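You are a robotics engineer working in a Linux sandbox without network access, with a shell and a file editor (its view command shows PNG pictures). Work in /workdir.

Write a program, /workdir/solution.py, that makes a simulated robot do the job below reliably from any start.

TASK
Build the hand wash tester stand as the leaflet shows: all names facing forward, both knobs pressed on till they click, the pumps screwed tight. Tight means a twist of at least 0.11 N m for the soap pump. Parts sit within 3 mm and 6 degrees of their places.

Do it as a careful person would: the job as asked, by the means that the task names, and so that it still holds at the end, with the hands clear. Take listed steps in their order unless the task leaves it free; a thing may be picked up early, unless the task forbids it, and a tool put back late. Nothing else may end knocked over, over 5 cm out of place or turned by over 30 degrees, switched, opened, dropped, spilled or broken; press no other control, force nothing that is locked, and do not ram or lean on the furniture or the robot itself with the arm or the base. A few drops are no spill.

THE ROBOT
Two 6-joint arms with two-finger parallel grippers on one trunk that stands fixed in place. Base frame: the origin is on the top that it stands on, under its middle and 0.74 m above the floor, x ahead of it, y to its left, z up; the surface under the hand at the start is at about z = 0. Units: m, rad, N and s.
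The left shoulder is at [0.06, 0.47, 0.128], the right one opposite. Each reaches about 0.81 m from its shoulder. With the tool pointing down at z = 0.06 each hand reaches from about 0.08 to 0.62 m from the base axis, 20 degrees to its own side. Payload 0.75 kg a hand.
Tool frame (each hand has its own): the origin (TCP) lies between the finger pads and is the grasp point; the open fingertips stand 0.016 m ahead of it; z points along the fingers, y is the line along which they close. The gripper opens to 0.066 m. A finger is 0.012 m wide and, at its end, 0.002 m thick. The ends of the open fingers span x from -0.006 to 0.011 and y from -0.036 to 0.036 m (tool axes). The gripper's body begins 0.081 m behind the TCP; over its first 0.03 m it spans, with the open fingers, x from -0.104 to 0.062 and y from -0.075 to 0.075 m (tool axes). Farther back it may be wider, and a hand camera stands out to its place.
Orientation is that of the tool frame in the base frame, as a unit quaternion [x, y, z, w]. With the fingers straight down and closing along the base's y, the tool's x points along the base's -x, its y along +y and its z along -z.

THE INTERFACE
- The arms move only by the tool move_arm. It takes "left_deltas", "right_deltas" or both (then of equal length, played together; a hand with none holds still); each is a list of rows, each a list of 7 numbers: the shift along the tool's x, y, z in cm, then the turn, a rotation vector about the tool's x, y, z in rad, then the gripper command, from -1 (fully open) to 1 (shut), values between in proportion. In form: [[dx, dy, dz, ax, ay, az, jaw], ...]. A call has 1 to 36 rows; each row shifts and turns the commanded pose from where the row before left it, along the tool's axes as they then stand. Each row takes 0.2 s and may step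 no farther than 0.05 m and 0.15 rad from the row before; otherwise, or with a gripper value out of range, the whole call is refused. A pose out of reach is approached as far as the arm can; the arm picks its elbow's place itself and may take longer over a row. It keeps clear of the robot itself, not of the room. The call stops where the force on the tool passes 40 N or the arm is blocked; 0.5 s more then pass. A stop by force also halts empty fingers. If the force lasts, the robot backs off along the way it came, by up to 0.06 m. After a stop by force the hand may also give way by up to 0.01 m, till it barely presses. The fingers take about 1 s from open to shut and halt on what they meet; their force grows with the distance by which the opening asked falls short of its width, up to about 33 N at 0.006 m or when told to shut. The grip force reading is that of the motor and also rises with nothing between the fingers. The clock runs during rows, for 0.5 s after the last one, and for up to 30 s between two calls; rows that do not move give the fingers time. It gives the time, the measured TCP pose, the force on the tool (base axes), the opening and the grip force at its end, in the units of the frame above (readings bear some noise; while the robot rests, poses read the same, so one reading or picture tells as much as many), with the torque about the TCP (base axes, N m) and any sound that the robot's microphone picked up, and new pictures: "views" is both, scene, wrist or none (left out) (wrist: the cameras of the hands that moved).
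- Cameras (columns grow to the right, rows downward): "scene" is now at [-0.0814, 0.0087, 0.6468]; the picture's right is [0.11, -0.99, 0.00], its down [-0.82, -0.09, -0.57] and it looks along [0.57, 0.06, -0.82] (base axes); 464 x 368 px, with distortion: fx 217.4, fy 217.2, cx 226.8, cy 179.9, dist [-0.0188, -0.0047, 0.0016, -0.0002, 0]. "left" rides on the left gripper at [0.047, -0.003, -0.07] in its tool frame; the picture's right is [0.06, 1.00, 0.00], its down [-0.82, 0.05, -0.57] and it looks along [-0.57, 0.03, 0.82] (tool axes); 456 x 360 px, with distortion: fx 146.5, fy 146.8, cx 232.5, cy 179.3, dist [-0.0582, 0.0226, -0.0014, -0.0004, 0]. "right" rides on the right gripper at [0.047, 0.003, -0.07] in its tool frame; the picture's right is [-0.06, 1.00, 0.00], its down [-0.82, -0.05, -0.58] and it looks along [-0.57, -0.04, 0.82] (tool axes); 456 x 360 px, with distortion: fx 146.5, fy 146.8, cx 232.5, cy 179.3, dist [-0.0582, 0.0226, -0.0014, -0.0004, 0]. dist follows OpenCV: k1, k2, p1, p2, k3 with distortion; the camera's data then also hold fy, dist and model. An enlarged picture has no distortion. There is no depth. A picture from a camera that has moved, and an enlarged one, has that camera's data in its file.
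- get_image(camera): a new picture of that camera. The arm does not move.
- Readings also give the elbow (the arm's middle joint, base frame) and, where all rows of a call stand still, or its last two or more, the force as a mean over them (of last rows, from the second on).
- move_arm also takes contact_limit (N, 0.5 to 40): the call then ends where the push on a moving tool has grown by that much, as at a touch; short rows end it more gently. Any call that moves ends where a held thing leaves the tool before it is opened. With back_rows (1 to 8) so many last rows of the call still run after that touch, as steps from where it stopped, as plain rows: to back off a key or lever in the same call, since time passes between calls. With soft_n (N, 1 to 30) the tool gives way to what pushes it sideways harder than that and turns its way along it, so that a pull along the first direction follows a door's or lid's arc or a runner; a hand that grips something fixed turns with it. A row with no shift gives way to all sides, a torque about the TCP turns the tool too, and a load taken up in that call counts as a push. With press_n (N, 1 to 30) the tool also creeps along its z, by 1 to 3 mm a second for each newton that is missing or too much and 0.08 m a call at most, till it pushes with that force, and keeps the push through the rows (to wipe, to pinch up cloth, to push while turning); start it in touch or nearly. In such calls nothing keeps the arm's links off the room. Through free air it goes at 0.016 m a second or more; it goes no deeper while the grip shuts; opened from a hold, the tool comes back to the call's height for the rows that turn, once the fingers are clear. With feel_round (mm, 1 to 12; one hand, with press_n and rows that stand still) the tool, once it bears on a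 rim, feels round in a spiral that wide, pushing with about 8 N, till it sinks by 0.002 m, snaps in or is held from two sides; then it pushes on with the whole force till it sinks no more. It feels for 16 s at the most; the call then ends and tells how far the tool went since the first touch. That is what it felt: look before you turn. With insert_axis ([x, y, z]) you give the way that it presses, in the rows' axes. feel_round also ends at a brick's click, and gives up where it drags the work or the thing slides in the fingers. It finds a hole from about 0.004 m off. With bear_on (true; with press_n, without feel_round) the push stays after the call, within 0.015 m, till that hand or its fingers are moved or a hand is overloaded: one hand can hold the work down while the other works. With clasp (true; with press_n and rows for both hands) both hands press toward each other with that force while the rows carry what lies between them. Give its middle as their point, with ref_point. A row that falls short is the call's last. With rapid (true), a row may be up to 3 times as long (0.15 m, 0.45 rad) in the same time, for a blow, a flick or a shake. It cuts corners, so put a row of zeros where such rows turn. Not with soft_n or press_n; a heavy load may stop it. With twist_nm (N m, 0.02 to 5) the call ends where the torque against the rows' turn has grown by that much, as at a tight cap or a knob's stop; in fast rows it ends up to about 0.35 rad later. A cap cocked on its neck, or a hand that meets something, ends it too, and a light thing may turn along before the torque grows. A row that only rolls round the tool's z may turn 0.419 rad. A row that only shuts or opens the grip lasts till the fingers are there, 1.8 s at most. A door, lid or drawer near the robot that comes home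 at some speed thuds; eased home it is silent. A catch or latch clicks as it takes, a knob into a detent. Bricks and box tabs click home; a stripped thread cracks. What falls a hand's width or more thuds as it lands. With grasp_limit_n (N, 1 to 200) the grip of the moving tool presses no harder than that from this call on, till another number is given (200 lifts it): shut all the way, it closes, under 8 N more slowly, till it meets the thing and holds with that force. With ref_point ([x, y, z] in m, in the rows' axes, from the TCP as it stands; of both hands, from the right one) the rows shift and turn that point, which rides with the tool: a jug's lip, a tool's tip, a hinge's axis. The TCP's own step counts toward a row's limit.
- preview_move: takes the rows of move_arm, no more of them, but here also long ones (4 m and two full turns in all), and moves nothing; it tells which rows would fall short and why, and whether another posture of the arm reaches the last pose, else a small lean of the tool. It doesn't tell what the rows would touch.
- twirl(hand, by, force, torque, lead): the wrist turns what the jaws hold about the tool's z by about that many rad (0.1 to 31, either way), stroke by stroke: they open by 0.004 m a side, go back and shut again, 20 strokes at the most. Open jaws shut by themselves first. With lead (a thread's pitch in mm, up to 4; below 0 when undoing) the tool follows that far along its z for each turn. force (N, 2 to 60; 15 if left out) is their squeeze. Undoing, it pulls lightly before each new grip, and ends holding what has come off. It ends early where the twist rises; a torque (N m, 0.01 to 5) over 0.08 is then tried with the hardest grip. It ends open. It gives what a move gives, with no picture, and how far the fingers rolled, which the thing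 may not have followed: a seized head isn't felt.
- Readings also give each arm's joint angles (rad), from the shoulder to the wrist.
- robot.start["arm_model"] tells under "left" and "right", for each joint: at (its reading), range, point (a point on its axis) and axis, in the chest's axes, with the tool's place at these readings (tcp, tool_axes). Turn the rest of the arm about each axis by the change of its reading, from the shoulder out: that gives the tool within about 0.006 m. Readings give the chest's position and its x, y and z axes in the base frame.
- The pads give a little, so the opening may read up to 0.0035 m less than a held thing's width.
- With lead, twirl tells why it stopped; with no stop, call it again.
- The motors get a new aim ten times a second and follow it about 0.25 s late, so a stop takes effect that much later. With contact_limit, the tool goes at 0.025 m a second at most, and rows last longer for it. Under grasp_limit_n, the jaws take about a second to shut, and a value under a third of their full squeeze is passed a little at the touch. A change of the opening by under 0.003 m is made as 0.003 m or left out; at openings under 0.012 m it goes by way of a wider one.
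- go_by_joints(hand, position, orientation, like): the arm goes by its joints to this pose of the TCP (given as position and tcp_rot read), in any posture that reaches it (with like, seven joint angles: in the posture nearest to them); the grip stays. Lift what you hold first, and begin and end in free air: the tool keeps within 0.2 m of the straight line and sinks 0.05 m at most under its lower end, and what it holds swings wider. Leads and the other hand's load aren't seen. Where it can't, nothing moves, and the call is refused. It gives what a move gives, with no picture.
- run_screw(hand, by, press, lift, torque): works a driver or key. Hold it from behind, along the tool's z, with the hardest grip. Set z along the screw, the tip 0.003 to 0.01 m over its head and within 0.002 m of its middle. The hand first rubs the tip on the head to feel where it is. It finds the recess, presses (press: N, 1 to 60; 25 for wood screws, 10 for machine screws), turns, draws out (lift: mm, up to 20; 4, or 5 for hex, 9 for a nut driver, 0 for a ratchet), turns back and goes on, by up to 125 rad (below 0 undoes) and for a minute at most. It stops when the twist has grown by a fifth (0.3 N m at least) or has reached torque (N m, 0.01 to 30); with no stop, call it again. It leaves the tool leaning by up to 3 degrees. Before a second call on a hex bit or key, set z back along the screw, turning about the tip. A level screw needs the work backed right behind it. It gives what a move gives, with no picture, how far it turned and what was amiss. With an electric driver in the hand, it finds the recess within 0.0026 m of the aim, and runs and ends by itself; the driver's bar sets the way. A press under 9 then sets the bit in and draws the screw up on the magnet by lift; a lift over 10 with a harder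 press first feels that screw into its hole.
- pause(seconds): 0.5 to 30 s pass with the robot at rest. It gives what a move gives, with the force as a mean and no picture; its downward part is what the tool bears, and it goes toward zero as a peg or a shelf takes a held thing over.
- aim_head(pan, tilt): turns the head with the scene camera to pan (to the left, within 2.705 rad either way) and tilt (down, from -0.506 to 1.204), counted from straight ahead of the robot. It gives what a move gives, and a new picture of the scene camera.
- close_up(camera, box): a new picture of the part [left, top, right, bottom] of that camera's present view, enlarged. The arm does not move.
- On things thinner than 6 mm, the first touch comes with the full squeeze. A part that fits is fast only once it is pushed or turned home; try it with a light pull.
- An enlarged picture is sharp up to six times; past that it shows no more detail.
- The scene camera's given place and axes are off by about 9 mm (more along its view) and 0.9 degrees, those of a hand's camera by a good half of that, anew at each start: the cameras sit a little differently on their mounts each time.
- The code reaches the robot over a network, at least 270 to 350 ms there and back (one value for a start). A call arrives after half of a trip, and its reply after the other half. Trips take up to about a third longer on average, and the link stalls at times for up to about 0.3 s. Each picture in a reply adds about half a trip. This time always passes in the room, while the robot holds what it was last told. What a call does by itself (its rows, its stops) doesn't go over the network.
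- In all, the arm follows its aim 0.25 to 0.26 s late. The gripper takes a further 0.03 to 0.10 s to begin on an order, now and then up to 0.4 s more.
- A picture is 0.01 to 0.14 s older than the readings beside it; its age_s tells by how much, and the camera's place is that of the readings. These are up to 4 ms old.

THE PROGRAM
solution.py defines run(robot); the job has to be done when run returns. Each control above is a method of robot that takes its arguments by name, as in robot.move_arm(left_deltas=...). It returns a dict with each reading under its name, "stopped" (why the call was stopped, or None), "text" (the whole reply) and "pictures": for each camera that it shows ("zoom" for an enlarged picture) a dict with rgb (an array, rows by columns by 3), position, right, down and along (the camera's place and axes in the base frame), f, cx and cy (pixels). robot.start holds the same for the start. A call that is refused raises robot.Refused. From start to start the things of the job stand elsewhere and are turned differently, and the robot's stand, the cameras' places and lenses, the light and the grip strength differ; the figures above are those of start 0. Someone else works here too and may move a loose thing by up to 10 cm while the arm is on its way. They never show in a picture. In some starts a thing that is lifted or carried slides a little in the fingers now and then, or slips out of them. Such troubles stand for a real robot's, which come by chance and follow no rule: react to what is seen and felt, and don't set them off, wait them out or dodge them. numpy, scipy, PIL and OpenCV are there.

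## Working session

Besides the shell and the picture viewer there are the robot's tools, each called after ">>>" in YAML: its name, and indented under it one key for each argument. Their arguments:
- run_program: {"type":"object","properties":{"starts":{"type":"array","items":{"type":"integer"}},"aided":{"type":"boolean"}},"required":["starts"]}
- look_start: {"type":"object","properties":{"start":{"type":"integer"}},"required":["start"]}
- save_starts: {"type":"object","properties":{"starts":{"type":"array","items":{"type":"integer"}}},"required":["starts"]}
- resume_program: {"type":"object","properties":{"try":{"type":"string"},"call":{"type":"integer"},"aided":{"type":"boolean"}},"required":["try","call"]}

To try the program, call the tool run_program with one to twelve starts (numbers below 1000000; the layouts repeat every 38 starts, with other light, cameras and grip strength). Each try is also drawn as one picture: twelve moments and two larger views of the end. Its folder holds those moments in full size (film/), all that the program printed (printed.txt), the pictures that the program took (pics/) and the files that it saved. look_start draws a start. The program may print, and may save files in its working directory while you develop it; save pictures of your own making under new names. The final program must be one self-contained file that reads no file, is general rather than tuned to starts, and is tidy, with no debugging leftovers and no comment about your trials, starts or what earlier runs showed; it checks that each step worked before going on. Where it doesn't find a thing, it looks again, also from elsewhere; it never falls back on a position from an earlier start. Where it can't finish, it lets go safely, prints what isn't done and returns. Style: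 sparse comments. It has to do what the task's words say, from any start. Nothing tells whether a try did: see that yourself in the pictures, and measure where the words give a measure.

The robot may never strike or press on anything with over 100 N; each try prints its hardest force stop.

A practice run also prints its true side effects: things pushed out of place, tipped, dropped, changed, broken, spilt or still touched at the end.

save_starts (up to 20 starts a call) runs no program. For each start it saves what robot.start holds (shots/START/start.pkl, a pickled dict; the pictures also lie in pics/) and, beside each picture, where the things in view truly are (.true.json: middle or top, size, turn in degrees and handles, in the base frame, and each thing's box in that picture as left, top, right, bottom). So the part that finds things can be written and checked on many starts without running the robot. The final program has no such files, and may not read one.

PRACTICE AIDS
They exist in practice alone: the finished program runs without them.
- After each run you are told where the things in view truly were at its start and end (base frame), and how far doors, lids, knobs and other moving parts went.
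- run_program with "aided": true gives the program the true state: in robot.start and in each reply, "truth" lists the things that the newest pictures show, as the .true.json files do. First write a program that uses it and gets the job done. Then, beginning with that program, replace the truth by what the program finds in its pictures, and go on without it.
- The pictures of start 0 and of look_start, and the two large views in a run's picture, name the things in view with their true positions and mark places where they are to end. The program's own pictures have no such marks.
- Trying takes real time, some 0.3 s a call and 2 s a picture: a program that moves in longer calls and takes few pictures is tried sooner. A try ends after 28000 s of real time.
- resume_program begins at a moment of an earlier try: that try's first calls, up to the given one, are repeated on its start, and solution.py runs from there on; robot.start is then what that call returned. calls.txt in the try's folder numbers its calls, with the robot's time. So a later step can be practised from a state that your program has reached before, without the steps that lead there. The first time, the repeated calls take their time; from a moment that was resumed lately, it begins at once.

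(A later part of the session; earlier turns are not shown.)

```bash
cd /workdir; cat src/40_room.py src/60_search.py
```

```text
# ---------------------------------------------------------------- keeping clear

WALL_Y, WALL_X, CRUISE = 0.572, 0.745, 0.12
FIXTURES = [
    Shape(9).drum(52, 0, 45).solids[0],
    block((-0.03, -0.03, 0), (0.03, 0.03, 0.8)),
    block((-0.16, -0.07, 0.55), (0.03, 0.07, 0.8)),
    *[Shape(9).drum(105, 0, 80, at=(60, y)).solids[0] for y in (-470, 470)],
    block((0.17, -1.0, 0), (0.52, -0.462, 0.05)),
    block((0.5, -1.0, 0), (0.75, -0.6, 0.3)),
]
UNSEEN = [block((0, -0.45, 0), (0.7, 0.5, 0.11)),
          Solid([(x, y, z) for y in (-0.3, 0.33) for x, z in ((0.49, 0), (0.64, 0.28), (0.75, 0.28), (0.75, 0))])]
TABLE = np.array([(0.02, -0.47), (0.68, 0.52)])


def clearance(balls, obstacles, cap=0.05, floor=True):
    """The least gap, for each set of balls, to the table, the walls and the obstacles."""
    centres, radii = balls[..., :3], balls[..., 3]
    gaps = np.minimum(WALL_Y - centres[..., 1], WALL_X - centres[..., 0])
    gaps = np.minimum((np.minimum(gaps, centres[..., 2] + 0.003) if floor else gaps) - radii, cap)
    for solid, pose in obstacles:
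        corners = carry(pose, solid.corners)
        low, high = corners.min(0), corners.max(0)
        near = centres[..., 2] < high[2] + radii + cap
        for axis in (0, 1):
            near &= np.abs(centres[..., axis] - (low[axis] + high[axis]) / 2) < (high[axis] - low[axis]) / 2 + radii + cap
        if near.any():
            gaps[near] = np.minimum(gaps[near], solid.gap(carry(inv(pose), centres[near])) - radii[near])
    return gaps.min(-1)


def ramp(arm, a, b, pace=1.0):
    """Evenly spaced joint angles from a to b, one for each row of a move."""
    probe = arm.tool(np.linspace(a, b, 9))
    length = norm(np.diff(probe[:, :3, 3], axis=0), axis=1).max() * 8
    angle = norm(rotvec((inv(probe[:-1]) @ probe[1:])[:, :3, :3]), axis=1).max() * 8
    n = int(max(length / 0.04, angle / 0.135, np.abs(b - a).max() / 0.18) / pace) + 1
    return np.linspace(a, b, n + 1)[1:]


class Room:
    """The robot, the things on its table, and free ways between them."""

    def __init__(self, robot):
        self.link = Link(robot)
        self.head = Camera(self.link, "scene")
        self.arms = [Arm(self.link, "left"), Arm(self.link, "right")]
        self.things, self.unseen = make_things(), UNSEEN
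        self.base, self.picture, self.ready = self.things[0], None, False

    def all(self, kind):
        return [thing for thing in self.things if thing.kind is kind]

    def other(self, arm):
        return self.arms[arm is self.arms[0]]

    @property
    def bearer(self):
        return next((arm for arm in self.arms if arm.held), None)

    def put_base(self, pose):
        self.base.pose = pose
        for thing in self.things:
            if thing.placed:
                thing.pose = None if pose is None else pose @ thing.seat

    def screens(self, *ignored):
        return [(solid, thing.pose) for thing in self.things if thing.pose is not None and thing not in ignored
                for solid in thing.shape.solids]

    def obstacles(self, *ignored):
        return [(solid, np.eye(4)) for solid in FIXTURES + self.unseen] + self.screens(*ignored)

    @staticmethod
    def moving_balls(arm, path):
        balls = arm.balls(path, max(arm.opening, arm.jaw))
        if arm.held:
            balls = np.concatenate([balls, place_balls(arm.tool(path) @ arm.grasp, arm.held.kind.balls)], -2)
        return balls

    def transit_gap(self, arm, path):
        balls, other = self.moving_balls(arm, path), self.other(arm)
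        theirs = other.balls(other.q, other.opening)[::2]
        apart = norm(balls[:, ::2, None, :3] - theirs[:, :3], axis=-1) - balls[:, ::2, None, 3] - theirs[:, 3]
        return np.minimum(clearance(balls, self.obstacles(arm.held)), apart.min((1, 2)) - 0.02)

    def route(self, arm, goal, margin):
        start = arm.q
        ends = np.minimum(self.transit_gap(arm, np.array([start, goal])) - 0.003, margin)

        def free(a, b):
            path = ramp(arm, a, b, 0.35)
            along = [np.abs(path - end).max(1) for end in (start, goal)]
            needed = np.minimum(np.minimum(ends[0] + 0.04 * along[0], ends[1] + 0.04 * along[1]), margin)
            return np.all(self.transit_gap(arm, path) >= needed) and tilt(path) < tilt(np.array([start, goal])) + 0.45

        def tilt(path):
            return between((arm.tool(path) @ arm.grasp)[:, :3, 2], Z).max() if arm.held and arm.held.kind is BOTTLE else 0

        def raised(q):
            lifts = [shift(h * Z + back * unit(arm.shoulder - arm.tool(q)[:3, 3]) * [1, 1, 0])
                     for h, back in ((0.04, 0), (0.08, 0.01), (0.13, 0.04), (0.18, 0.08))]
            ups = arm.solve(np.array(lifts) @ arm.tool(q))
            return [up for up in ups if arm.leeway(up) > 0 and np.abs(up - q).max() < 1.5 and free(q, up)]

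        def detour(q):
            height = self.moving_balls(arm, q)[:, 2].min()
            return height + 3 * far * max(CRUISE - height, 0)

        far = norm((arm.tool(start) - arm.tool(goal))[:2, 3]) > 0.06
        firsts, lasts = [start] + raised(start), [goal] + raised(goal)
        for first, last in sorted(itertools.product(firsts, lasts), key=lambda pair: sum(map(detour, pair))):
            if free(first, last):
                return [first, last, goal]
        rng = np.random.default_rng(0)
        for width in np.linspace(0.1, 0.8, 250):
            first, last = firsts[rng.integers(len(firsts))], lasts[rng.integers(len(lasts))]
            via = first + (last - first) * rng.uniform(0, 1, 6) + rng.normal(0, width, 6) * [0.5, 0.5, 0.7, 1, 1, 1]
            if arm.leeway(via) > 0 and free(first, via) and free(via, last):
                return [first, via, last, goal]
        raise Failed(f"no free way for the {arm.name} arm")

    def travel(self, arm, pose, margin=0.02):
        stops = [arm.q] + self.route(arm, arm.solve(pose), margin)
        path = np.vstack([ramp(arm, a, b) for a, b in zip(stops, stops[1:]) if (a != b).any()] + stops[-1:])[:-1]
        if len(path) > 2:
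            path = np.vstack([path[:-1], path[-1] + np.outer([0.4, 0.1, 0], path[-2] - path[-1])])
        arm.follow(path)

    def park(self, *arms):
        for arm in arms or self.arms:
            pose = arm.origin if arm.held else shift((0.36, 0.43 * arm.side, 0.29)) @ spin(Y, np.pi)
            if np.abs(arm.q - arm.solve(pose)).max() > 0.15:
                self.travel(arm, pose)


# ---------------------------------------------------------------- finding things

def table_grid(step):
    axes = [np.linspace(low, high, 2 * int((high - low) / step) + 3)[1::2] for low, high in TABLE.T]
    return np.array([(x, y, 0) for x in axes[0] for y in axes[1]])


def sweep(view, thing, rest, centre, radius):
    """For each turn of a thing that rests near `centre`, its best (score, pose) by its outline."""
    kind, eye = thing.kind, view.pose[:3, 3]
    cell, level = kind.grain / 2 * MM, carry(rest, kind.middle)[2]

    def flat(points):
        xy = eye + (points - eye) * (level - eye[2]) / np.minimum(points[:, 2:] - eye[2], -0.05) - centre
        return (xy[:, 0] + 1j * xy[:, 1]) / cell

    def channels(z, polar=1.0, plain=1.0):
        doubled = z * z / (np.abs(z) + 1e-9)
        return np.stack([polar * z.real, polar * z.imag, plain * doubled.real, plain * doubled.imag], -1).astype(np.float32)

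    sides = kind.sides if abs(rest[2, 2]) > 0.9 else 1
    reach = norm(carry(rest, kind.shape.corners)[:, :2], axis=1).max()
    yaws = circle(int(2 * np.pi * reach / cell / 4 / sides) + 1) / sides if sides else np.zeros(1)
    outlines = []
    for pose in shift(centre) @ spin(Z, yaws) @ rest:
        index, points, out, outline = kind.shape.seen_from(carry(inv(pose), eye))
        at, ahead, outside = (flat(carry(pose, (points + MM * d)[outline])) for d in (0, kind.shape.along[index], out))
        normal = 1j * (ahead - at) / (np.abs(ahead - at) + 1e-9)
        outlines.append((pose, at, normal * np.sign((normal.conj() * (outside - at)).real)))
    half, slack = int(max(np.abs(at).max() for _, at, _ in outlines)) + 2, int(radius / cell) + 1
    x, y = np.mgrid[-half - slack:half + slack + 1, -half - slack:half + slack + 1] * cell
    uv = view.project(centre + np.stack([x, y, 0 * x + level], -1))
    image = sample(view.tone(thing.tone), uv)
    fall = -ndimage.gaussian_filter(image, 1.3, (1, 0)) - 1j * ndimage.gaussian_filter(image, 1.3, (0, 1))
    plain = (1 + REVERSED.get(thing.tone, -1)) / 2
    field = channels(fall / (np.abs(fall) + 0.06 - 0.04 * plain) * view.inside(uv), 1 - plain, plain)
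    found = []
    for pose, at, normal in outlines:
        template = np.zeros((2 * half + 1, 2 * half + 1, 4), np.float32)
        np.add.at(template, (np.rint(at.real).astype(int) + half, np.rint(at.imag).astype(int) + half), channels(normal))
        _, score, _, (j, i) = cv2.minMaxLoc(cv2.matchTemplate(field, template, cv2.TM_CCORR))
        found.append((score / len(at), shift(cell * np.array([i - slack, j - slack, 0])) @ pose))
    return found


def candidates(room, views, thing):
    """Where the thing might be: (score, pose, rest, view)."""
    kind, holder, known = thing.kind, room.all(HOLDER)[0], views[0].maps
    if (kind, thing.tone) not in known:
        places, found = [], known.setdefault((kind, thing.tone), [])
        for rest in kind.rests:
            height = np.ptp(carry(rest, kind.shape.points)[:, 2])
            radius = np.clip(1.6 * kind.grain * MM * views[0].pose[2, 3] / height, 0.025, 0.1)
            places += [(rest, centre, radius, 0.08 * (rest is kind.rests[0])) for centre in table_grid(2 * radius)]
        if kind is PUMP and holder.pose is not None:
            places += [(shift(HOLDER_TOP * MM * Z), hole, 0.005, 0.3) for hole in carry(levelled(holder.pose), HOLDER_HOLES)]
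        spread = np.random.default_rng(0).uniform(-1.1, 1.1, (1, 1500, 3)) * [1, 1, 0]
        for rest, centre, radius, bonus in places:
            patch = centre + carry(rest, kind.middle) + spread * radius
            left = np.ones(patch.shape[:2], bool)
            for view in sorted(views, key=lambda view: -view.inside(view.project(patch), 10).sum()):
                uv = view.project(patch)
                likely = left & view.inside(uv) & ((sample(view.tone(thing.tone), uv) > 0.5) | (thing.tone in REVERSED))
                left &= ~view.inside(uv, 10)
                if likely.any() and between(centre - view.pose[:3, 3], -Z) < 1.05:
                    found += [(score + bonus, pose, rest, view)
                              for score, pose in sweep(view, thing, rest, centre, radius) if score + bonus / 3 > 0.19]
    return known[kind, thing.tone]


def lumps(kind, pose):
    """Points well inside a thing."""
    return carry(pose, np.vstack([(s.centre + s.corners[::len(s.corners) // 8]) / 2 for s in kind.shape.solids]))


def sight_of(room, thing, view, slack):
    """Fits a resting thing that may be `slack` mm off. The sight's `quality` tells how well it fits."""
    kind, pose = thing.kind, thing.settled()
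    middle = carry(pose, kind.middle)
    turning = slack * MM / kind.radius / DEG * bool(kind.sides or abs(pose[2, 2]) < 0.9)
    tipping = 5 if thing.crooked else 4 if kind is PUMP else 0.4
    guess = Guess(pose, (slack, slack, 1 + 0.3 * tipping, tipping, tipping, turning), middle)
    sight = Sight(view, thing.shape, thing.tone, guess, screens=room.screens(thing, *room.all(BAR_REST)))
    sight.seek(guess, kind.grain, 800)
    sight = fit_from_many(sight, 16 if thing.tone in REVERSED else 2)
    sight.quality = sight.share * min(sight.cover / 0.5, sight.count / 20, 1)
    inner = lumps(kind, np.eye(4))[:8]
    inner = inner[sight.shows(inner)]
    if thing.tone not in REVERSED:
        sight.quality *= min(np.sum(sample(sight.tone, sight.pixels(inner)[None])) / len(inner) / 0.4, 1) if len(inner) else 0
    return sight


def read_name(thing, sight):
    """Adds to the evidence on which face bears the name: print is rough, a blank face is smooth."""
    half, y, low, high = thing.kind.name_zone
    z, x = np.mgrid[low:high:0.5, -half:half:0.5]
    for k, face in enumerate(thing.kind.faces):
        points = carry(face, np.stack([x, 0 * x + y, z], -1) * MM)
        pose, uv = sight.thing.pose @ face, sight.pixels(points)
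        facing = -unit(sight.camera.pose[:3, 3] - carry(sight.thing.pose, points.mean((0, 1)))) @ pose[:3, 1]
        sharpness = abs(np.linalg.det([uv[0, 2] - uv[0, 0], uv[2, 0] - uv[0, 0]])) / norm(uv[2, 0] - uv[0, 0])
        if facing > 0.25 and sharpness > 0.6 and sight.shows(points[::3, ::3].reshape(-1, 3)).all():
            shade = sample(sight.view.rgb.mean(2), uv)
            strokes = ndimage.gaussian_filter(shade, (2.5, 1)) - ndimage.gaussian_filter(shade, (2.5, 3.5))
            rough = np.percentile(np.abs(strokes), 80) / shade.mean() + 1e-6
            if thing.kind is BOTTLE and cv2.resize(sample(sight.tone, uv), (2, 2), interpolation=cv2.INTER_AREA).max() > 0.6:
                rough = 1e-6  # a label would cover the colour
            note("  face", k, facing, sharpness, rough)
            thing.evidence[k] += np.clip(2 * np.log(rough / 0.034), -1, 1.5) * min(2.5 * facing * sharpness, 2)


def find_nozzle(thing, sight):
    scores = {}
    for angle in circle(36):
        trial = Sight(sight.view, pump_shape(angle), "white", sight.thing, sight.camera, sight.screens)
        if carry(sight.thing.pose, trial.shape.solids[-1].corners)[:, 2].min() > -0.004 and trial.choose():
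            trial.match(1.2)
            close = np.clip(1.5 - np.abs(trial.misses(trial.uv)) / np.maximum(1.2 * trial.scale, 1.5), 0, 1)
            scores[angle] = np.sum(np.where(trial.outline, trial.weight * close - 0.45, 2.3 * trial.weight * close - 0.3))
            scores[angle] += 2 * (angle == thing.nozzle)
    thing.nozzle = max(scores, key=scores.get, default=None)


def measure(room, thing, view, slack=3, needed=0.55):
    """Updates a thing from a view, if it is about where it was."""
    sight = sight_of(room, thing, view, slack)
    note("measure", thing.name, sight.quality, sight.cover, offset(thing.pose, sight.thing.pose, thing.middle) / U6, show=[sight])
    if sight.quality < needed:
        return False
    thing.pose, thing.quality = sight.thing.pose, sight.quality
    if thing.kind.name_zone:
        read_name(thing, sight)
    if thing.kind is PUMP:
        find_nozzle(thing, sight)
    return True


def spot(room, thing, camera, views):
    """Finds a thing in views from where the camera now is, and confirms it in a close-up."""
    kind, others = thing.kind, room.screens(thing, *room.all(BAR_REST))
    solids = others + [(solid, np.eye(4)) for solid in FIXTURES]
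    options = sorted(candidates(room, views, thing), key=lambda option: -option[0])
    tried, fits = [], []
    for score, pose, rest, view in options:
        inner = lumps(kind, pose)
        if len(tried) >= 8 or any(norm(inner[:, None] - t, axis=2).min(1).max() < 0.3 * kind.radius for t in tried):
            continue
        if (any(solid.gap(carry(inv(at), inner[:8])).min() < 0 for solid, at in solids)
                or hidden(inner, view.pose[:3, 3], others).mean() > 0.7):
            continue
        tried.append(inner)
        trial = Thing(kind, thing.tone)
        trial.pose, trial.rest, trial.crooked = pose, rest, kind is PUMP and rest[2, 2] > 0.9
        sight = sight_of(room, trial, view, kind.grain)
        trial.pose = sight.thing.pose
        fits.append((sight.quality + score, sight.quality, trial))
    note("spot", thing.name, [(round(float(a - b), 2), round(float(b), 2)) for a, b, _ in fits])
    for _, quality, trial in sorted(fits, key=lambda f: -f[0])[:2]:
        thing.pose, thing.rest, thing.crooked, thing.nozzle = trial.pose, trial.rest, trial.crooked, None
        thing.evidence = -10.0 * ((trial.pose @ kind.faces)[:, 2, 2] < -0.5)
        if quality > 0.45 and measure(room, thing, camera.shoot(thing.corners), 2):
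            return True
    thing.pose = None
    return False


def spot_all(room, things, camera, views):
    """What is found but fits poorly has to stand a second look, from elsewhere."""
    for thing in [thing for thing in things if spot(room, thing, camera, views)]:
        if thing.quality < 0.7:
            def worth(eyes):
                clear = np.mean([~hidden(p, eyes, room.screens(thing)) for p in lumps(thing.kind, thing.pose)[::3]], 0)
                return clear + np.minimum(between(eyes - thing.middle, views[0].pose[:3, 3] - thing.middle), 0.5)

            with suppress(Failed):
                look_closely(room, thing, worth)


def survey(room, things):
    """Looks for things all over the table with the scene camera."""
    room.park()
    xs, ys = ((0.02, 0.3), (0.28, 0.68)), ((-0.48, -0.14), (-0.17, 0.17), (0.14, 0.52))
    views = [room.head.shoot(np.array(list(itertools.product(x, y, (0, 0.05)))), 0) for x in xs for y in ys]
    spot_all(room, things, room.head, views)


def best_viewpoint(room, target, distances, worth, seed=0):
    """The arm and the free pose from which its camera sees the target, by the worth of the camera's place."""
    poses, options = viewpoints(target, distances, 1500, seed=seed), []
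    for arm in room.arms:
        q, eyes = arm.solve(poses), (poses @ arm.mount)[:, :3, 3]
        merit = np.where((arm.leeway(q) > 0.05) & (poses[:, 2, 3] > 0.1), worth(eyes), -9)
        merit -= 0.04 * np.abs(q - arm.q).max(1) + 0.2 * np.maximum(np.abs(q[:, 3]) - 1.2, 0)
        best = np.argsort(-merit)[:120]
        best = best[(merit[best] > -5) & (room.transit_gap(arm, q[best]) > 0.03)]
        options += [(merit[k], arm, poses[k]) for k in best[:1]]
    if not options:
        raise Failed("no hand can get a view of that place")
    return max(options, key=lambda option: option[0])[1:]


def visit(room, arm, pose):
    room.park(room.other(arm))
    room.travel(arm, pose)


def look_closely(room, thing, worth, seed=0):
    arm, pose = best_viewpoint(room, thing.middle, (0.17, 0.4), lambda eyes: worth(eyes) - norm(eyes - thing.middle, axis=1), seed)
    visit(room, arm, pose)
    if not measure(room, thing, arm.shoot(thing.corners), 4):
        raise Lost(thing)


def explore(room, things, looks):
    """Searches with the hands' cameras, first where the scene camera can't see."""
    points = table_grid(0.02) + 0.01 * Z
    points = points[clearance(np.append(points, 0 * points[:, :1], 1)[:, None], room.obstacles(), floor=False) > 0.008]
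    need = 0.03 + hidden(points, room.head.eye()[:3, 3], room.screens())
    need *= np.min([norm(points - arm.shoulder, axis=1) for arm in room.arms], 0) < 0.68
    close = norm(points[:, None] - points, axis=2) < 0.09
    for look in range(looks):
        missing = [thing for thing in things if thing.pose is None]
        if not missing:
            return
        zone = close[np.argmax(close @ need)]
        target = np.average(points[zone], 0, need[zone] + 1e-9)
        try:
            arm, pose = best_viewpoint(room, target, (0.25, 0.33), lambda eyes: unit(eyes - target)[:, 2], look)
            visit(room, arm, pose)
            view = arm.shoot(points[zone], 25)
            spot_all(room, missing, arm, [view])
            need[view.inside(view.project(points), 20) & ~hidden(points, view.pose[:3, 3], room.screens())] *= 0.1
        except Failed as failure:
            print(failure)
        need[zone] *= 0.4


def read_faces(room, thing):
    """Looks at the faces that may bear the name."""
    for look in range(3):
        if thing.front_known:
            break
        faces = (thing.pose @ thing.kind.faces)[thing.evidence > thing.evidence.max() - 1]
        half, y, low, _ = np.array(thing.kind.name_zone) * MM

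        def worth(eyes):
            clear = [~np.any([hidden(carry(face, [1.3 * x, y, low]), eyes, room.screens(thing)) for x in (-half, half)], 0)
                     * np.clip(-4 * unit(eyes - carry(face, [0, y, low])) @ face[:3, 1] - 1.2, 0, 1) for face in faces]
            return np.minimum(np.sum(clear, 0), len(faces) - 1)

        look_closely(room, thing, worth, look)


def find_front(room, thing):
    read_faces(room, thing)
    if thing.kind.name_zone and thing.front_known:
        face = thing.kind.faces[np.argmax(thing.evidence)]
        thing.pose, thing.rest, thing.evidence = thing.pose @ face, thing.rest @ face, 1.5 * (np.arange(len(thing.evidence)) == 0)


def find_leaflet(room):
    guess = Guess(shift(0.52 * X), (15, 50, 0, 0, 0, 3))
    sight = Sight(room.head.shoot(), LEAFLET.shape, "white", guess)
    sight.reversed = -1
    sight.seek(guess, LEAFLET.grain, 3000)
    fit([sight], (8, 5))
    note("leaflet", sight.share, guess.pose[:3, 3] * 1000, show=[sight])
    room.all(LEAFLET)[0].pose = guess.pose


def fit_stand(room, view, pose, slack=2.5, screens=()):
    """Fits the base with all that is on it: its pose, and how many edge samples were found and expected."""
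    room.put_base(levelled(pose))
    guess = Guess(room.base.pose, (slack, slack, 1.2, 0.4, 0.4, slack / 3), room.base.middle)
    sights = [Sight(view, Shape(thing.shape.step).join(thing.shape, inv(guess.pose) @ thing.pose), thing.tone, guess,
                    screens=room.screens(thing) + list(screens))
              for thing in room.things if thing is room.base or thing.placed and thing.kind.sides]
    if slack > 3:
        sights[0].seek(guess, slack, 800)
    fit(sights, (4, 2.5, 1.5, 1))
    found, expected = sum(s.count for s in sights), sum(s.outline.sum() for s in sights)
    note("base", found / max(expected, 1), found, offset(pose, guess.pose, view.pose[:3, 3] * [1, 1, 0]) / U6, np.sqrt(np.diag(guess.covariance)) / U6, show=sights)
    room.put_base(pose)
    return guess.pose, found, expected


def see_base(room, view, screens=(), slack=2.5):
    """Updates the base's pose, if the view shows enough of it. False if it isn't there."""
    pose, found, expected = fit_stand(room, view, room.base.pose, slack, screens)
    if found > max(0.55 * expected, 40):
        room.put_base(pose)
    return found > 0.55 * (expected - 50)


def find_base(room):
    room.put_base(None)
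    view, tried, fits = room.head.shoot(), [], []
    for _, pose, _, _ in sorted(candidates(room, [view], room.base), key=lambda option: -option[0]):
        corners = carry(pose, BASE.shape.corners)
        if len(tried) < 8 and all(np.abs(corners - other).max() > 0.025 for other in tried):
            tried.append(corners)
            fits.append(fit_stand(room, view, pose, 6))
    for pose, _, _ in sorted(fits, key=lambda f: -f[1] / (f[2] + 20))[:2]:
        room.put_base(pose)
        if see_base(room, room.head.shoot(room.base.corners)):
            return room.put_base(levelled(room.base.pose))
    room.put_base(None)
    raise Failed("the base is nowhere to be seen")


def check_base(room):
    room.park()
    view = room.head.shoot()
    if room.base.pose is None or not see_base(room, view, slack=5):
        find_base(room)
    return view


def refresh(room, wanted):
    """Checks that the loose things are where they were, and looks for the ones that aren't."""
    before, room.picture = room.picture, check_base(room)
    loose = [thing for thing in room.things if not thing.placed and thing.kind not in (BASE, LEAFLET, BAR_REST)]
    for thing in loose if before else ():
        if thing.pose is None or hidden(thing.corners, room.head.eye()[:3, 3], room.screens(thing)).mean() > 0.6:
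            continue
        uv = room.picture.project(thing.corners)
        patch = np.stack(np.meshgrid(*np.linspace(uv.min(0) - 2, uv.max(0) + 2, 30).T), -1)
        alike = np.corrcoef([sample(view.rgb, patch).ravel() for view in (before, room.picture)])[0, 1]
        if not alike > 0.9 and not measure(room, thing, room.head.shoot(thing.corners), 5, 0.5):
            thing.pose = None
    missing = [thing for thing in loose if thing.pose is None]
    if any(not thing.sought or thing is wanted for thing in missing):
        survey(room, missing)
        room.unseen = []
        explore(room, missing, 4 + 4 * wanted.failures * (wanted.pose is None))
    for thing in loose:
        thing.sought = thing.pose is None
    bar, rest = room.all(BAR) + room.all(BAR_REST)
    if rest.pose is None and bar.pose is not None:
        rest.pose = levelled(bar.pose)
```

```bash
cd /workdir; cat src/70_plan.py src/80_handling.py
```

```text
# ---------------------------------------------------------------- choosing grasps

WIDE, NARROW = 0.014, 0.008  # how much wider than a thing the fingers open


def way_out(kind, pose):
    """The lift that frees a thing from where it rests."""
    return pose[:3, 2] * kind.hover if pose[2, 2] > 0.9 else 0.04 * Z


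def usable(thing, grasps):
    """The grasps in which the hand touches the thing with its pads alone."""
    solids, good = [(solid, np.eye(4)) for solid in thing.shape.solids], np.zeros(len(grasps), bool)
    for width in set(thing.kind.widths[thing.kind.widths < OPEN]):
        chosen = thing.kind.width(grasps) == width
        hands = inv(grasps[chosen]) @ shift(np.outer([0, -0.01, -0.025], Z))[:, None]
        good[chosen] = clearance(place_balls(hands, hand_balls(width + 0.004)), solids, 0.002, floor=False).min(0) > 0
    return grasps[good]


def merits(room, arm, thing, poses, grasps, slack=NARROW):
    """How good each grasp is for taking or leaving the thing at each pose; -inf where it can't be done."""
    kind = thing.kind
    least_gap, least_leeway = (0.001, 0.06) if len(grasps) > 1 else (-0.001, 0.01)  # a chosen grasp gets some grace
    tools = poses[:, None] @ inv(grasps)
    merit = np.full(tools.shape[:2], -np.inf)
    level = np.abs(tools[..., 2, 1]) < (0.2 if kind.sides and not thing.crooked else 0.55)
    for width in set(kind.widths):
        chosen = level & (tools[..., 2, 2] < -0.1) & (kind.width(grasps) == width)
        if not chosen.any():
            continue
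        _, first, copies = np.unique(tools[chosen].round(4).reshape(-1, 16) + 0.0, True, True, axis=0)
        tool, lift = tools[chosen][first], way_out(kind, poses[0])
        q = arm.solve(np.array([tool @ shift(-f * kind.standoff * Z) for f in (0, 0.25, 0.55, 1)]
                               + [shift(f * lift) @ tool for f in (0.5, 1)]))
        leeway = np.minimum(arm.leeway(q).min(0), 0.9 - np.abs(q - q[0]).max((0, 2)))
        gap, reached = np.full(len(tool), -1.0), leeway > least_leeway
        if reached.any():
            balls = arm.balls(q[:, reached], width + slack) * [1, 1, 1, 1.15]
            gap[reached] = clearance(balls, room.obstacles(thing), 0.012).min(0)
        worth = (np.log(np.maximum(gap, 3e-4) / 0.012) + 0.5 * np.log(np.clip(leeway, 1e-3, 0.35) / 0.35)
                 - 0.7 * between(tool[:, :3, 2], -Z) ** 2 - 3 * np.abs(tool[:, 2, 1]) - 0.1 * np.abs(q[0, :, 3])
                 - 0.3 * (tool @ arm.mount)[:, 2, 2] - 0.5 * (width < 0.015) - 2.5 * (width < 0.005))
        merit[chosen] = np.where(gap > least_gap, worth, -np.inf)[copies.ravel()]
    return merit - 300 * ((grasps @ shift(kind.hold(grasps)))[:, 2, 3] - kind.depth)


def best_carry(room, thing, takes, poses):
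    """For each pose the best way to bring the thing there: (merit, arm, grasp)."""
    best = [(-np.inf, None, None)] * len(poses)
    for arm, (grasps, taking) in takes.items():
        if len(grasps):
            total = merits(room, arm, thing, poses, grasps) + taking
            best = [max(old, (row.max(), arm, grasps[row.argmax()]), key=lambda way: way[0]) for old, row in zip(best, total)]
    return best


def feasible(room, thing, poses):
    """For each arm the grasps that work at any of the poses, and their merits. Failures shuffle their order."""
    grasps, ways, rng = usable(thing, thing.kind.grasps), {}, np.random.default_rng(thing.failures)
    for arm in room.arms:
        merit = merits(room, arm, thing, poses, grasps).max(0) + rng.normal(0, 0.2 * max(thing.failures - 1, 0), len(grasps))
        ways[arm] = grasps[merit > -np.inf], merit[merit > -np.inf]
    return ways


def free_spots(room, thing):
    """Places to set a thing down, those first that both arms reach well."""
    points, radius = table_grid(0.02), min(thing.kind.radius, 0.055)
    balls = np.append(points + 0.02 * Z, np.full((len(points), 1), 0.7 * radius if thing.kind is BOTTLE else radius), 1)
    gaps = clearance(balls[:, None], room.obstacles(thing), floor=False)
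    reach = np.max([norm(points - arm.shoulder, axis=1) for arm in room.arms], 0)
    spots = []
    for k in np.argsort(np.maximum(reach, 0.55) - 3 * gaps):
        if gaps[k] > 0.015 and points[k, 0] > 0.09 and all(norm(points[k] - other) > 0.05 for other in spots):
            spots.append(points[k])
    return spots[:20]


def staging_poses(room, thing, spot, rest):
    poses = shift(spot) @ spin(Z, circle(12)) @ rest
    free = clearance(place_balls(poses, thing.kind.balls), room.obstacles(thing), floor=False) > 0.004
    return poses[free & (carry(rest, thing.shape.corners)[:, 2].min() > -0.004)]


def plan_detour(room, thing, takes, goals):
    """Where to set a thing down so that it can be taken anew and brought to its place: (arm, grasp, pose)."""
    kind, wants, options = thing.kind, feasible(room, thing, goals), []
    rests = [kind.resting(rest @ face) for rest in kind.rests[:1 if kind is PUMP else 2] for face in kind.faces]
    rests = list({tuple(rest[2].round(3)): rest for rest in rests if kind is not BOTTLE or rest[2, 2] > 0.9}.values())
    for spot in free_spots(room, thing):
        for rest in rests:
            poses = staging_poses(room, thing, spot, rest)
            there = best_carry(room, thing, takes, poses) if len(poses) else []
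            if any(arm for _, arm, _ in there):
                upright = rest[2, :3] @ goals[0, 2, :3]
                options += [(merit + max(onward[0], -30) + 2 * upright, arm, grasp, pose) for (merit, arm, grasp), onward, pose
                            in zip(there, best_carry(room, thing, wants, poses), poses) if arm]
        if sum(option[0] > -7 for option in options) > 8:
            break
    if not options:
        raise Failed(f"no hand can move the {thing.name}")
    note("detour", max(o[0] for o in options), len(options))
    return max(options, key=lambda option: option[0])[1:]


def free_seats(room, thing):
    """The poses on the base that the thing may end in."""
    kind = thing.kind
    if kind.sides:
        return thing.seat @ (kind.faces if kind is BAR else inv(kind.faces[[np.argmax(thing.evidence)]]))
    taken = [other.seat[0, 3] for other in room.all(kind) if other.placed]
    xs = [x for x in (POST_X if kind is KNOB else POCKET_X) if not np.isclose(x * MM, taken).any()]
    return np.concatenate([seat(x, ROW_Y, THREAD_TOP if kind is PUMP else BAR_Z + BAR_THICKNESS) @ spin(Z, circle(24)) for x in xs])


def plan(room, thing, takes, direct=True):
    """The next carry: (arm, grasp, seat, None), or (arm, grasp, None, a pose on the table) if it needs a new grasp."""
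    seats = free_seats(room, thing)
    goals = room.base.pose @ seats
    ways = [(merit + 15 * norm(goal[:3, 3] - arm.shoulder) * (thing.kind is PUMP), arm, grasp, seat, None)
            for (merit, arm, grasp), goal, seat in zip(best_carry(room, thing, takes, goals), goals, seats) if arm]
    if ways and direct and thing.front_known:
        return max(ways, key=lambda way: way[0])[1:]
    arm, grasp, pose = plan_detour(room, thing, takes, goals)
    return arm, grasp, None, pose


# ---------------------------------------------------------------- taking and placing

def refit(room, thing, view, pose, spread, axes=np.eye(3)):
    """Fits a thing that most likely is at `pose`, but may have got off by about `spread`."""
    still, moved = (Sight(view, thing.shape, thing.tone, Guess(pose, s, carry(pose, thing.kind.holds[0]), axes), screens=room.screens(thing))
                    for s in (np.minimum(spread, (1, 1, 1, 0.3, 0.3, 0.3)), spread))
    fit([still], (1.5, 1, 0.8))
    moved = fit_from_many(moved, 1 if still.share > 0.8 else 16)
    margin = 0.45 if thing.kind is KNOB else 0.12
    return moved if moved.share > max(still.share + margin, 0.65) and moved.count > 12 else still


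def check_hold(arm):
    if arm.opening < arm.held.kind.width(arm.grasp) - 0.008:
        thing, arm.held = arm.held, None
        raise Failed(f"the {thing.name} slipped out of the fingers")


def see_held(room, arm, view):
    """Updates how the held thing sits in the fingers. Returns what it hides."""
    check_hold(arm)
    thing = arm.held
    sight = refit(room, thing, view, view.tool @ arm.grasp, (4, 0.6, 4, 1.5, 8, 1.5), view.tool[:3, :3])
    note("held", thing.name, sight.share, sight.count, offset(arm.grasp, inv(view.tool) @ sight.thing.pose, carry(arm.grasp, thing.kind.holds[0])) / U6, show=[sight])
    if sight.share > 0.55:
        arm.grasp = inv(view.tool) @ sight.thing.pose
    return [(solid, view.tool @ arm.grasp) for solid in thing.shape.solids]


def reach_in(arm, tool, opening, distance):
    """Moves the fingers along their own line to a pose."""
    near = tool @ shift(-0.008 * Z)
    arm.jaw = opening
    arm.glide(tool @ shift(-distance * Z), near, step=0.008, dwell=2, contact_limit=18)
    arm.learn(near)
    arm.glide(tool, start=near, step=0.003)
    note("at grasp", offset(tool, arm.pose, tool[:3, 3]) / U6)


def take(room, arm, thing, grasp):
    kind, width = thing.kind, thing.kind.width(grasp)
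    arm.jaw = OPEN
    visit(room, arm, thing.pose @ inv(grasp) @ shift(-kind.standoff * Z))
    if not measure(room, thing, arm.shoot(thing.corners, 25), 6, 0.5):
        raise Lost(thing)
    slacks = [s for s in np.linspace(NARROW, WIDE, 4) if merits(room, arm, thing, thing.pose[None], grasp[None], s) > -np.inf]
    if not slacks or not len(usable(thing, grasp[None])):
        raise Failed(f"the {thing.name} needs another grasp")
    tool = thing.pose @ inv(grasp)
    reach_in(arm, tool, width + slacks[-1], 0.85 * kind.standoff)
    arm.grip(0, grasp_limit_n=200)
    note("gripped", thing.name, arm.opening * 1000, arm.reading("gripper_force"))
    if not -0.005 < arm.opening - width < 0.003:
        raise Failed(f"the fingers missed the {thing.name}")
    slid = carry(inv(arm.pose) @ thing.pose - grasp, kind.hold(grasp))
    arm.held, arm.grasp, arm.origin = thing, shift(slid * [1, 0, 1]) @ grasp, shift(way_out(kind, thing.pose)) @ tool
    thing.pose, thing.crooked = None, False
    arm.glide(arm.origin, step=0.008)
    see_held(room, arm, arm.shoot())


def let_go(arm, distance):
    thing, arm.held = arm.held, None
    if thing:
        thing.pose = arm.pose @ arm.grasp
    arm.grip(arm.opening + NARROW + MM)
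    arm.glide(arm.pose @ shift(-distance * Z), step=0.01)


def look_at_stand(room, arm):
    view = arm.shoot()
    if not see_base(room, view, see_held(room, arm, view) if arm.held else ()):
        raise Lost(room.base)
    return view


def check_seat(room, arm, thing):
    """Looks whether a thing that was let go sits in its place."""
    arm.grip(OPEN)
    view = look_at_stand(room, arm)
    sight = refit(room, thing, view, thing.pose, (2, 2, 4, 5, 5, 3))
    error = offset(thing.pose, sight.thing.pose, thing.middle)
    note("seated", thing.name, sight.share, sight.cover, error / U6, show=[sight])
    if sight.share > 0.7 and (norm(error[:3]) > 0.004 or norm(error[3:]) > 7 * DEG):
        thing.pose, thing.placed, thing.crooked = sight.thing.pose, False, True
        raise Failed(f"the {thing.name} sits badly")


def push_till_click(arm, clicks):
    """Pushes straight down, harder and harder, till more than so many clicks have been heard."""
    start = arm.pose
    with suppress(Failed):
        for force in (7, 12, 17, 22, 26, 30, 33, 34):
            if arm.link.clicks == clicks and (start - arm.pose)[2, 3] < 0.01:
                arm.lean(force * Z)
                note("lean", arm.reading("contact_force"), (arm.pose - start)[:3, 3] / MM)
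    arm.take_over()
    return arm.link.clicks > clicks


def insert(room, arm, seat):
    """Lines the held thing up over its seat by the hand's camera and feels it in."""
    thing, kind, clicks = arm.held, arm.held.kind, room.link.clicks

    def tool_at(height):
        return room.base.pose @ seat @ shift(height * Z) @ inv(arm.grasp)

    def look():
        look_at_stand(room, arm)
        if np.any(np.abs(offset(planned, tool_at(0), planned[:3, 3])) > np.repeat([0.01, 6 * DEG], 3)):
            raise Failed(f"the {thing.name} has slid in the fingers")

    planned = tool_at(0)
    visit(room, arm, tool_at(kind.hover))
    for attempt in range(3):
        look()
        top = tool_at(kind.entry + 0.012)
        arm.glide(tool_at(0.95 * kind.hover), top, step=0.006, dwell=2)
        arm.learn(top)
        look()
        inward = 0.001 * unit((arm.shoulder - top[:3, 3]) * [1, 1, 0])  # a push sends the soft arm outward
        arm.glide(*[shift(inward) @ tool_at(kind.entry + h) for h in (0.007, -0.006)], start=top, step=0.003)
        note("before", offset(tool_at(0), arm.pose, carry(room.base.pose @ seat, np.zeros(3))) / U6)
        feeling = {"feel_round": 6 + attempt} if (arm.pose - tool_at(kind.entry))[2, 3] > -0.004 else {}
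        arm.press(10, 3 if feeling else 12, **feeling)
        note("felt", offset(tool_at(0), arm.pose, carry(room.base.pose @ seat, np.zeros(3))) / U6, arm.opening * 1000)
        check_hold(arm)
        if (arm.pose - tool_at(0))[2, 3] < (0.0035 + 0.004 * attempt if kind is PUMP else 0.45 * kind.entry):
            thing.done = kind is KNOB and push_till_click(arm, clicks)
            thing.seat, thing.placed = seat, True
            let_go(arm, kind.standoff)
            room.put_base(room.base.pose)
            return check_seat(room, arm, thing) if kind.sides else None
        arm.glide(shift(0.6 * kind.entry * Z) @ arm.pose, tool_at(kind.hover), step=0.006)
    raise Failed(f"the {thing.name} won't go in")


def set_down(room, arm, pose):
    thing, kind = arm.held, arm.held.kind
    visit(room, arm, shift(0.035 * Z) @ pose @ inv(arm.grasp))
    see_held(room, arm, arm.shoot())
    near = shift(0.008 * Z) @ pose @ inv(arm.grasp)
    arm.glide(near, step=0.006, dwell=2)
    arm.learn(near)
    arm.glide(shift(-0.0095 * Z) @ near, start=near, step=0.003)
    let_go(arm, kind.standoff)
    arm.grip(OPEN)
    thing.pose, thing.rest = pose, kind.resting(pose)
    if not measure(room, thing, arm.shoot(thing.corners, 25), 5, 0.5):
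        raise Lost(thing)


def bring(room, thing):
    """Moves a thing to its seat, or else to a place from where that can be done."""
    fresh = not room.bearer
    if fresh:
        if thing.pose is None:
            raise Failed(f"the {thing.name} is nowhere to be seen")
        find_front(room, thing)
        arm, grasp, _, _ = plan(room, thing, feasible(room, thing, thing.pose[None]))
        note("take", thing.name, arm.name, thing.middle, (thing.pose @ inv(grasp))[:3, 2])
        take(room, arm, thing, grasp)
    arm = room.bearer
    _, _, seat, pose = plan(room, thing, {arm: (arm.grasp[None], 0)}, fresh or thing.failures % 2)
    if seat is None:
        note("stage", pose[:3, 3])
        thing.detours += 1
        set_down(room, arm, pose)
    else:
        note("insert", seat[0, 3], (room.base.pose @ seat @ inv(arm.grasp))[:3, 2])
        insert(room, arm, seat)


def check_name(room, thing):
    """Reads once more, on the stand, which way a name faces."""
    thing.evidence = np.where(thing.kind.faces[:, 2, 2] > 0, 0.3 * thing.evidence, -10)
    measure(room, thing, room.head.shoot(thing.corners, 4), 1)
    note("name", thing.name, thing.evidence)
    if thing.evidence.argmax():
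        read_faces(room, thing)
    room.put_base(room.base.pose)
    if thing.evidence.max() > thing.evidence[0] + 1:
        thing.placed, thing.crooked = False, True
        raise Failed(f"the name on the {thing.name} doesn't face forward")
    thing.done = True


def from_above(room, arm, thing, height, angles, opening):
    """Upright poses of the pads' middle over a thing on the stand, and their joint angles; only the free ones."""
    tools = shift(thing.pose[:3, 3] + height * Z) @ spin(Z, angles) @ spin(Y, np.pi) @ shift(-PADS)
    q = arm.solve(tools)
    free = (arm.leeway(q - arm.zero) > 0.02) & (clearance(arm.balls(q, opening), room.obstacles(thing)) > 0)
    return tools[free], q[free]


def nearest_arm(room, thing, height):
    for arm in sorted(room.arms, key=lambda arm: norm(arm.shoulder - thing.middle)):
        if len(from_above(room, arm, thing, height, circle(12), 0)[0]):
            return arm
    raise Failed(f"no hand reaches over the {thing.name}")


def press_home(room, knob):
    """Pushes a knob that hasn't clicked with the fingertips."""
    arm, clicks = nearest_arm(room, knob, 0.034), room.link.clicks
    tools, q = from_above(room, arm, knob, 0.034, circle(12), 0.006)
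    tool, before, arm.jaw = tools[np.argmin(np.abs(q[:, 5]))], knob.middle, 0.006
    visit(room, arm, shift(0.05 * Z) @ tool)
    look_at_stand(room, arm)
    reach_in(arm, shift(knob.middle - before) @ tool, 0.006, 0.04)
    knob.done = push_till_click(arm, clicks)
    arm.glide(shift(0.05 * Z) @ tool)
    if not knob.done:
        knob.placed, knob.crooked = not knob.failures % 2, True
        raise Failed("the knob didn't click")
```

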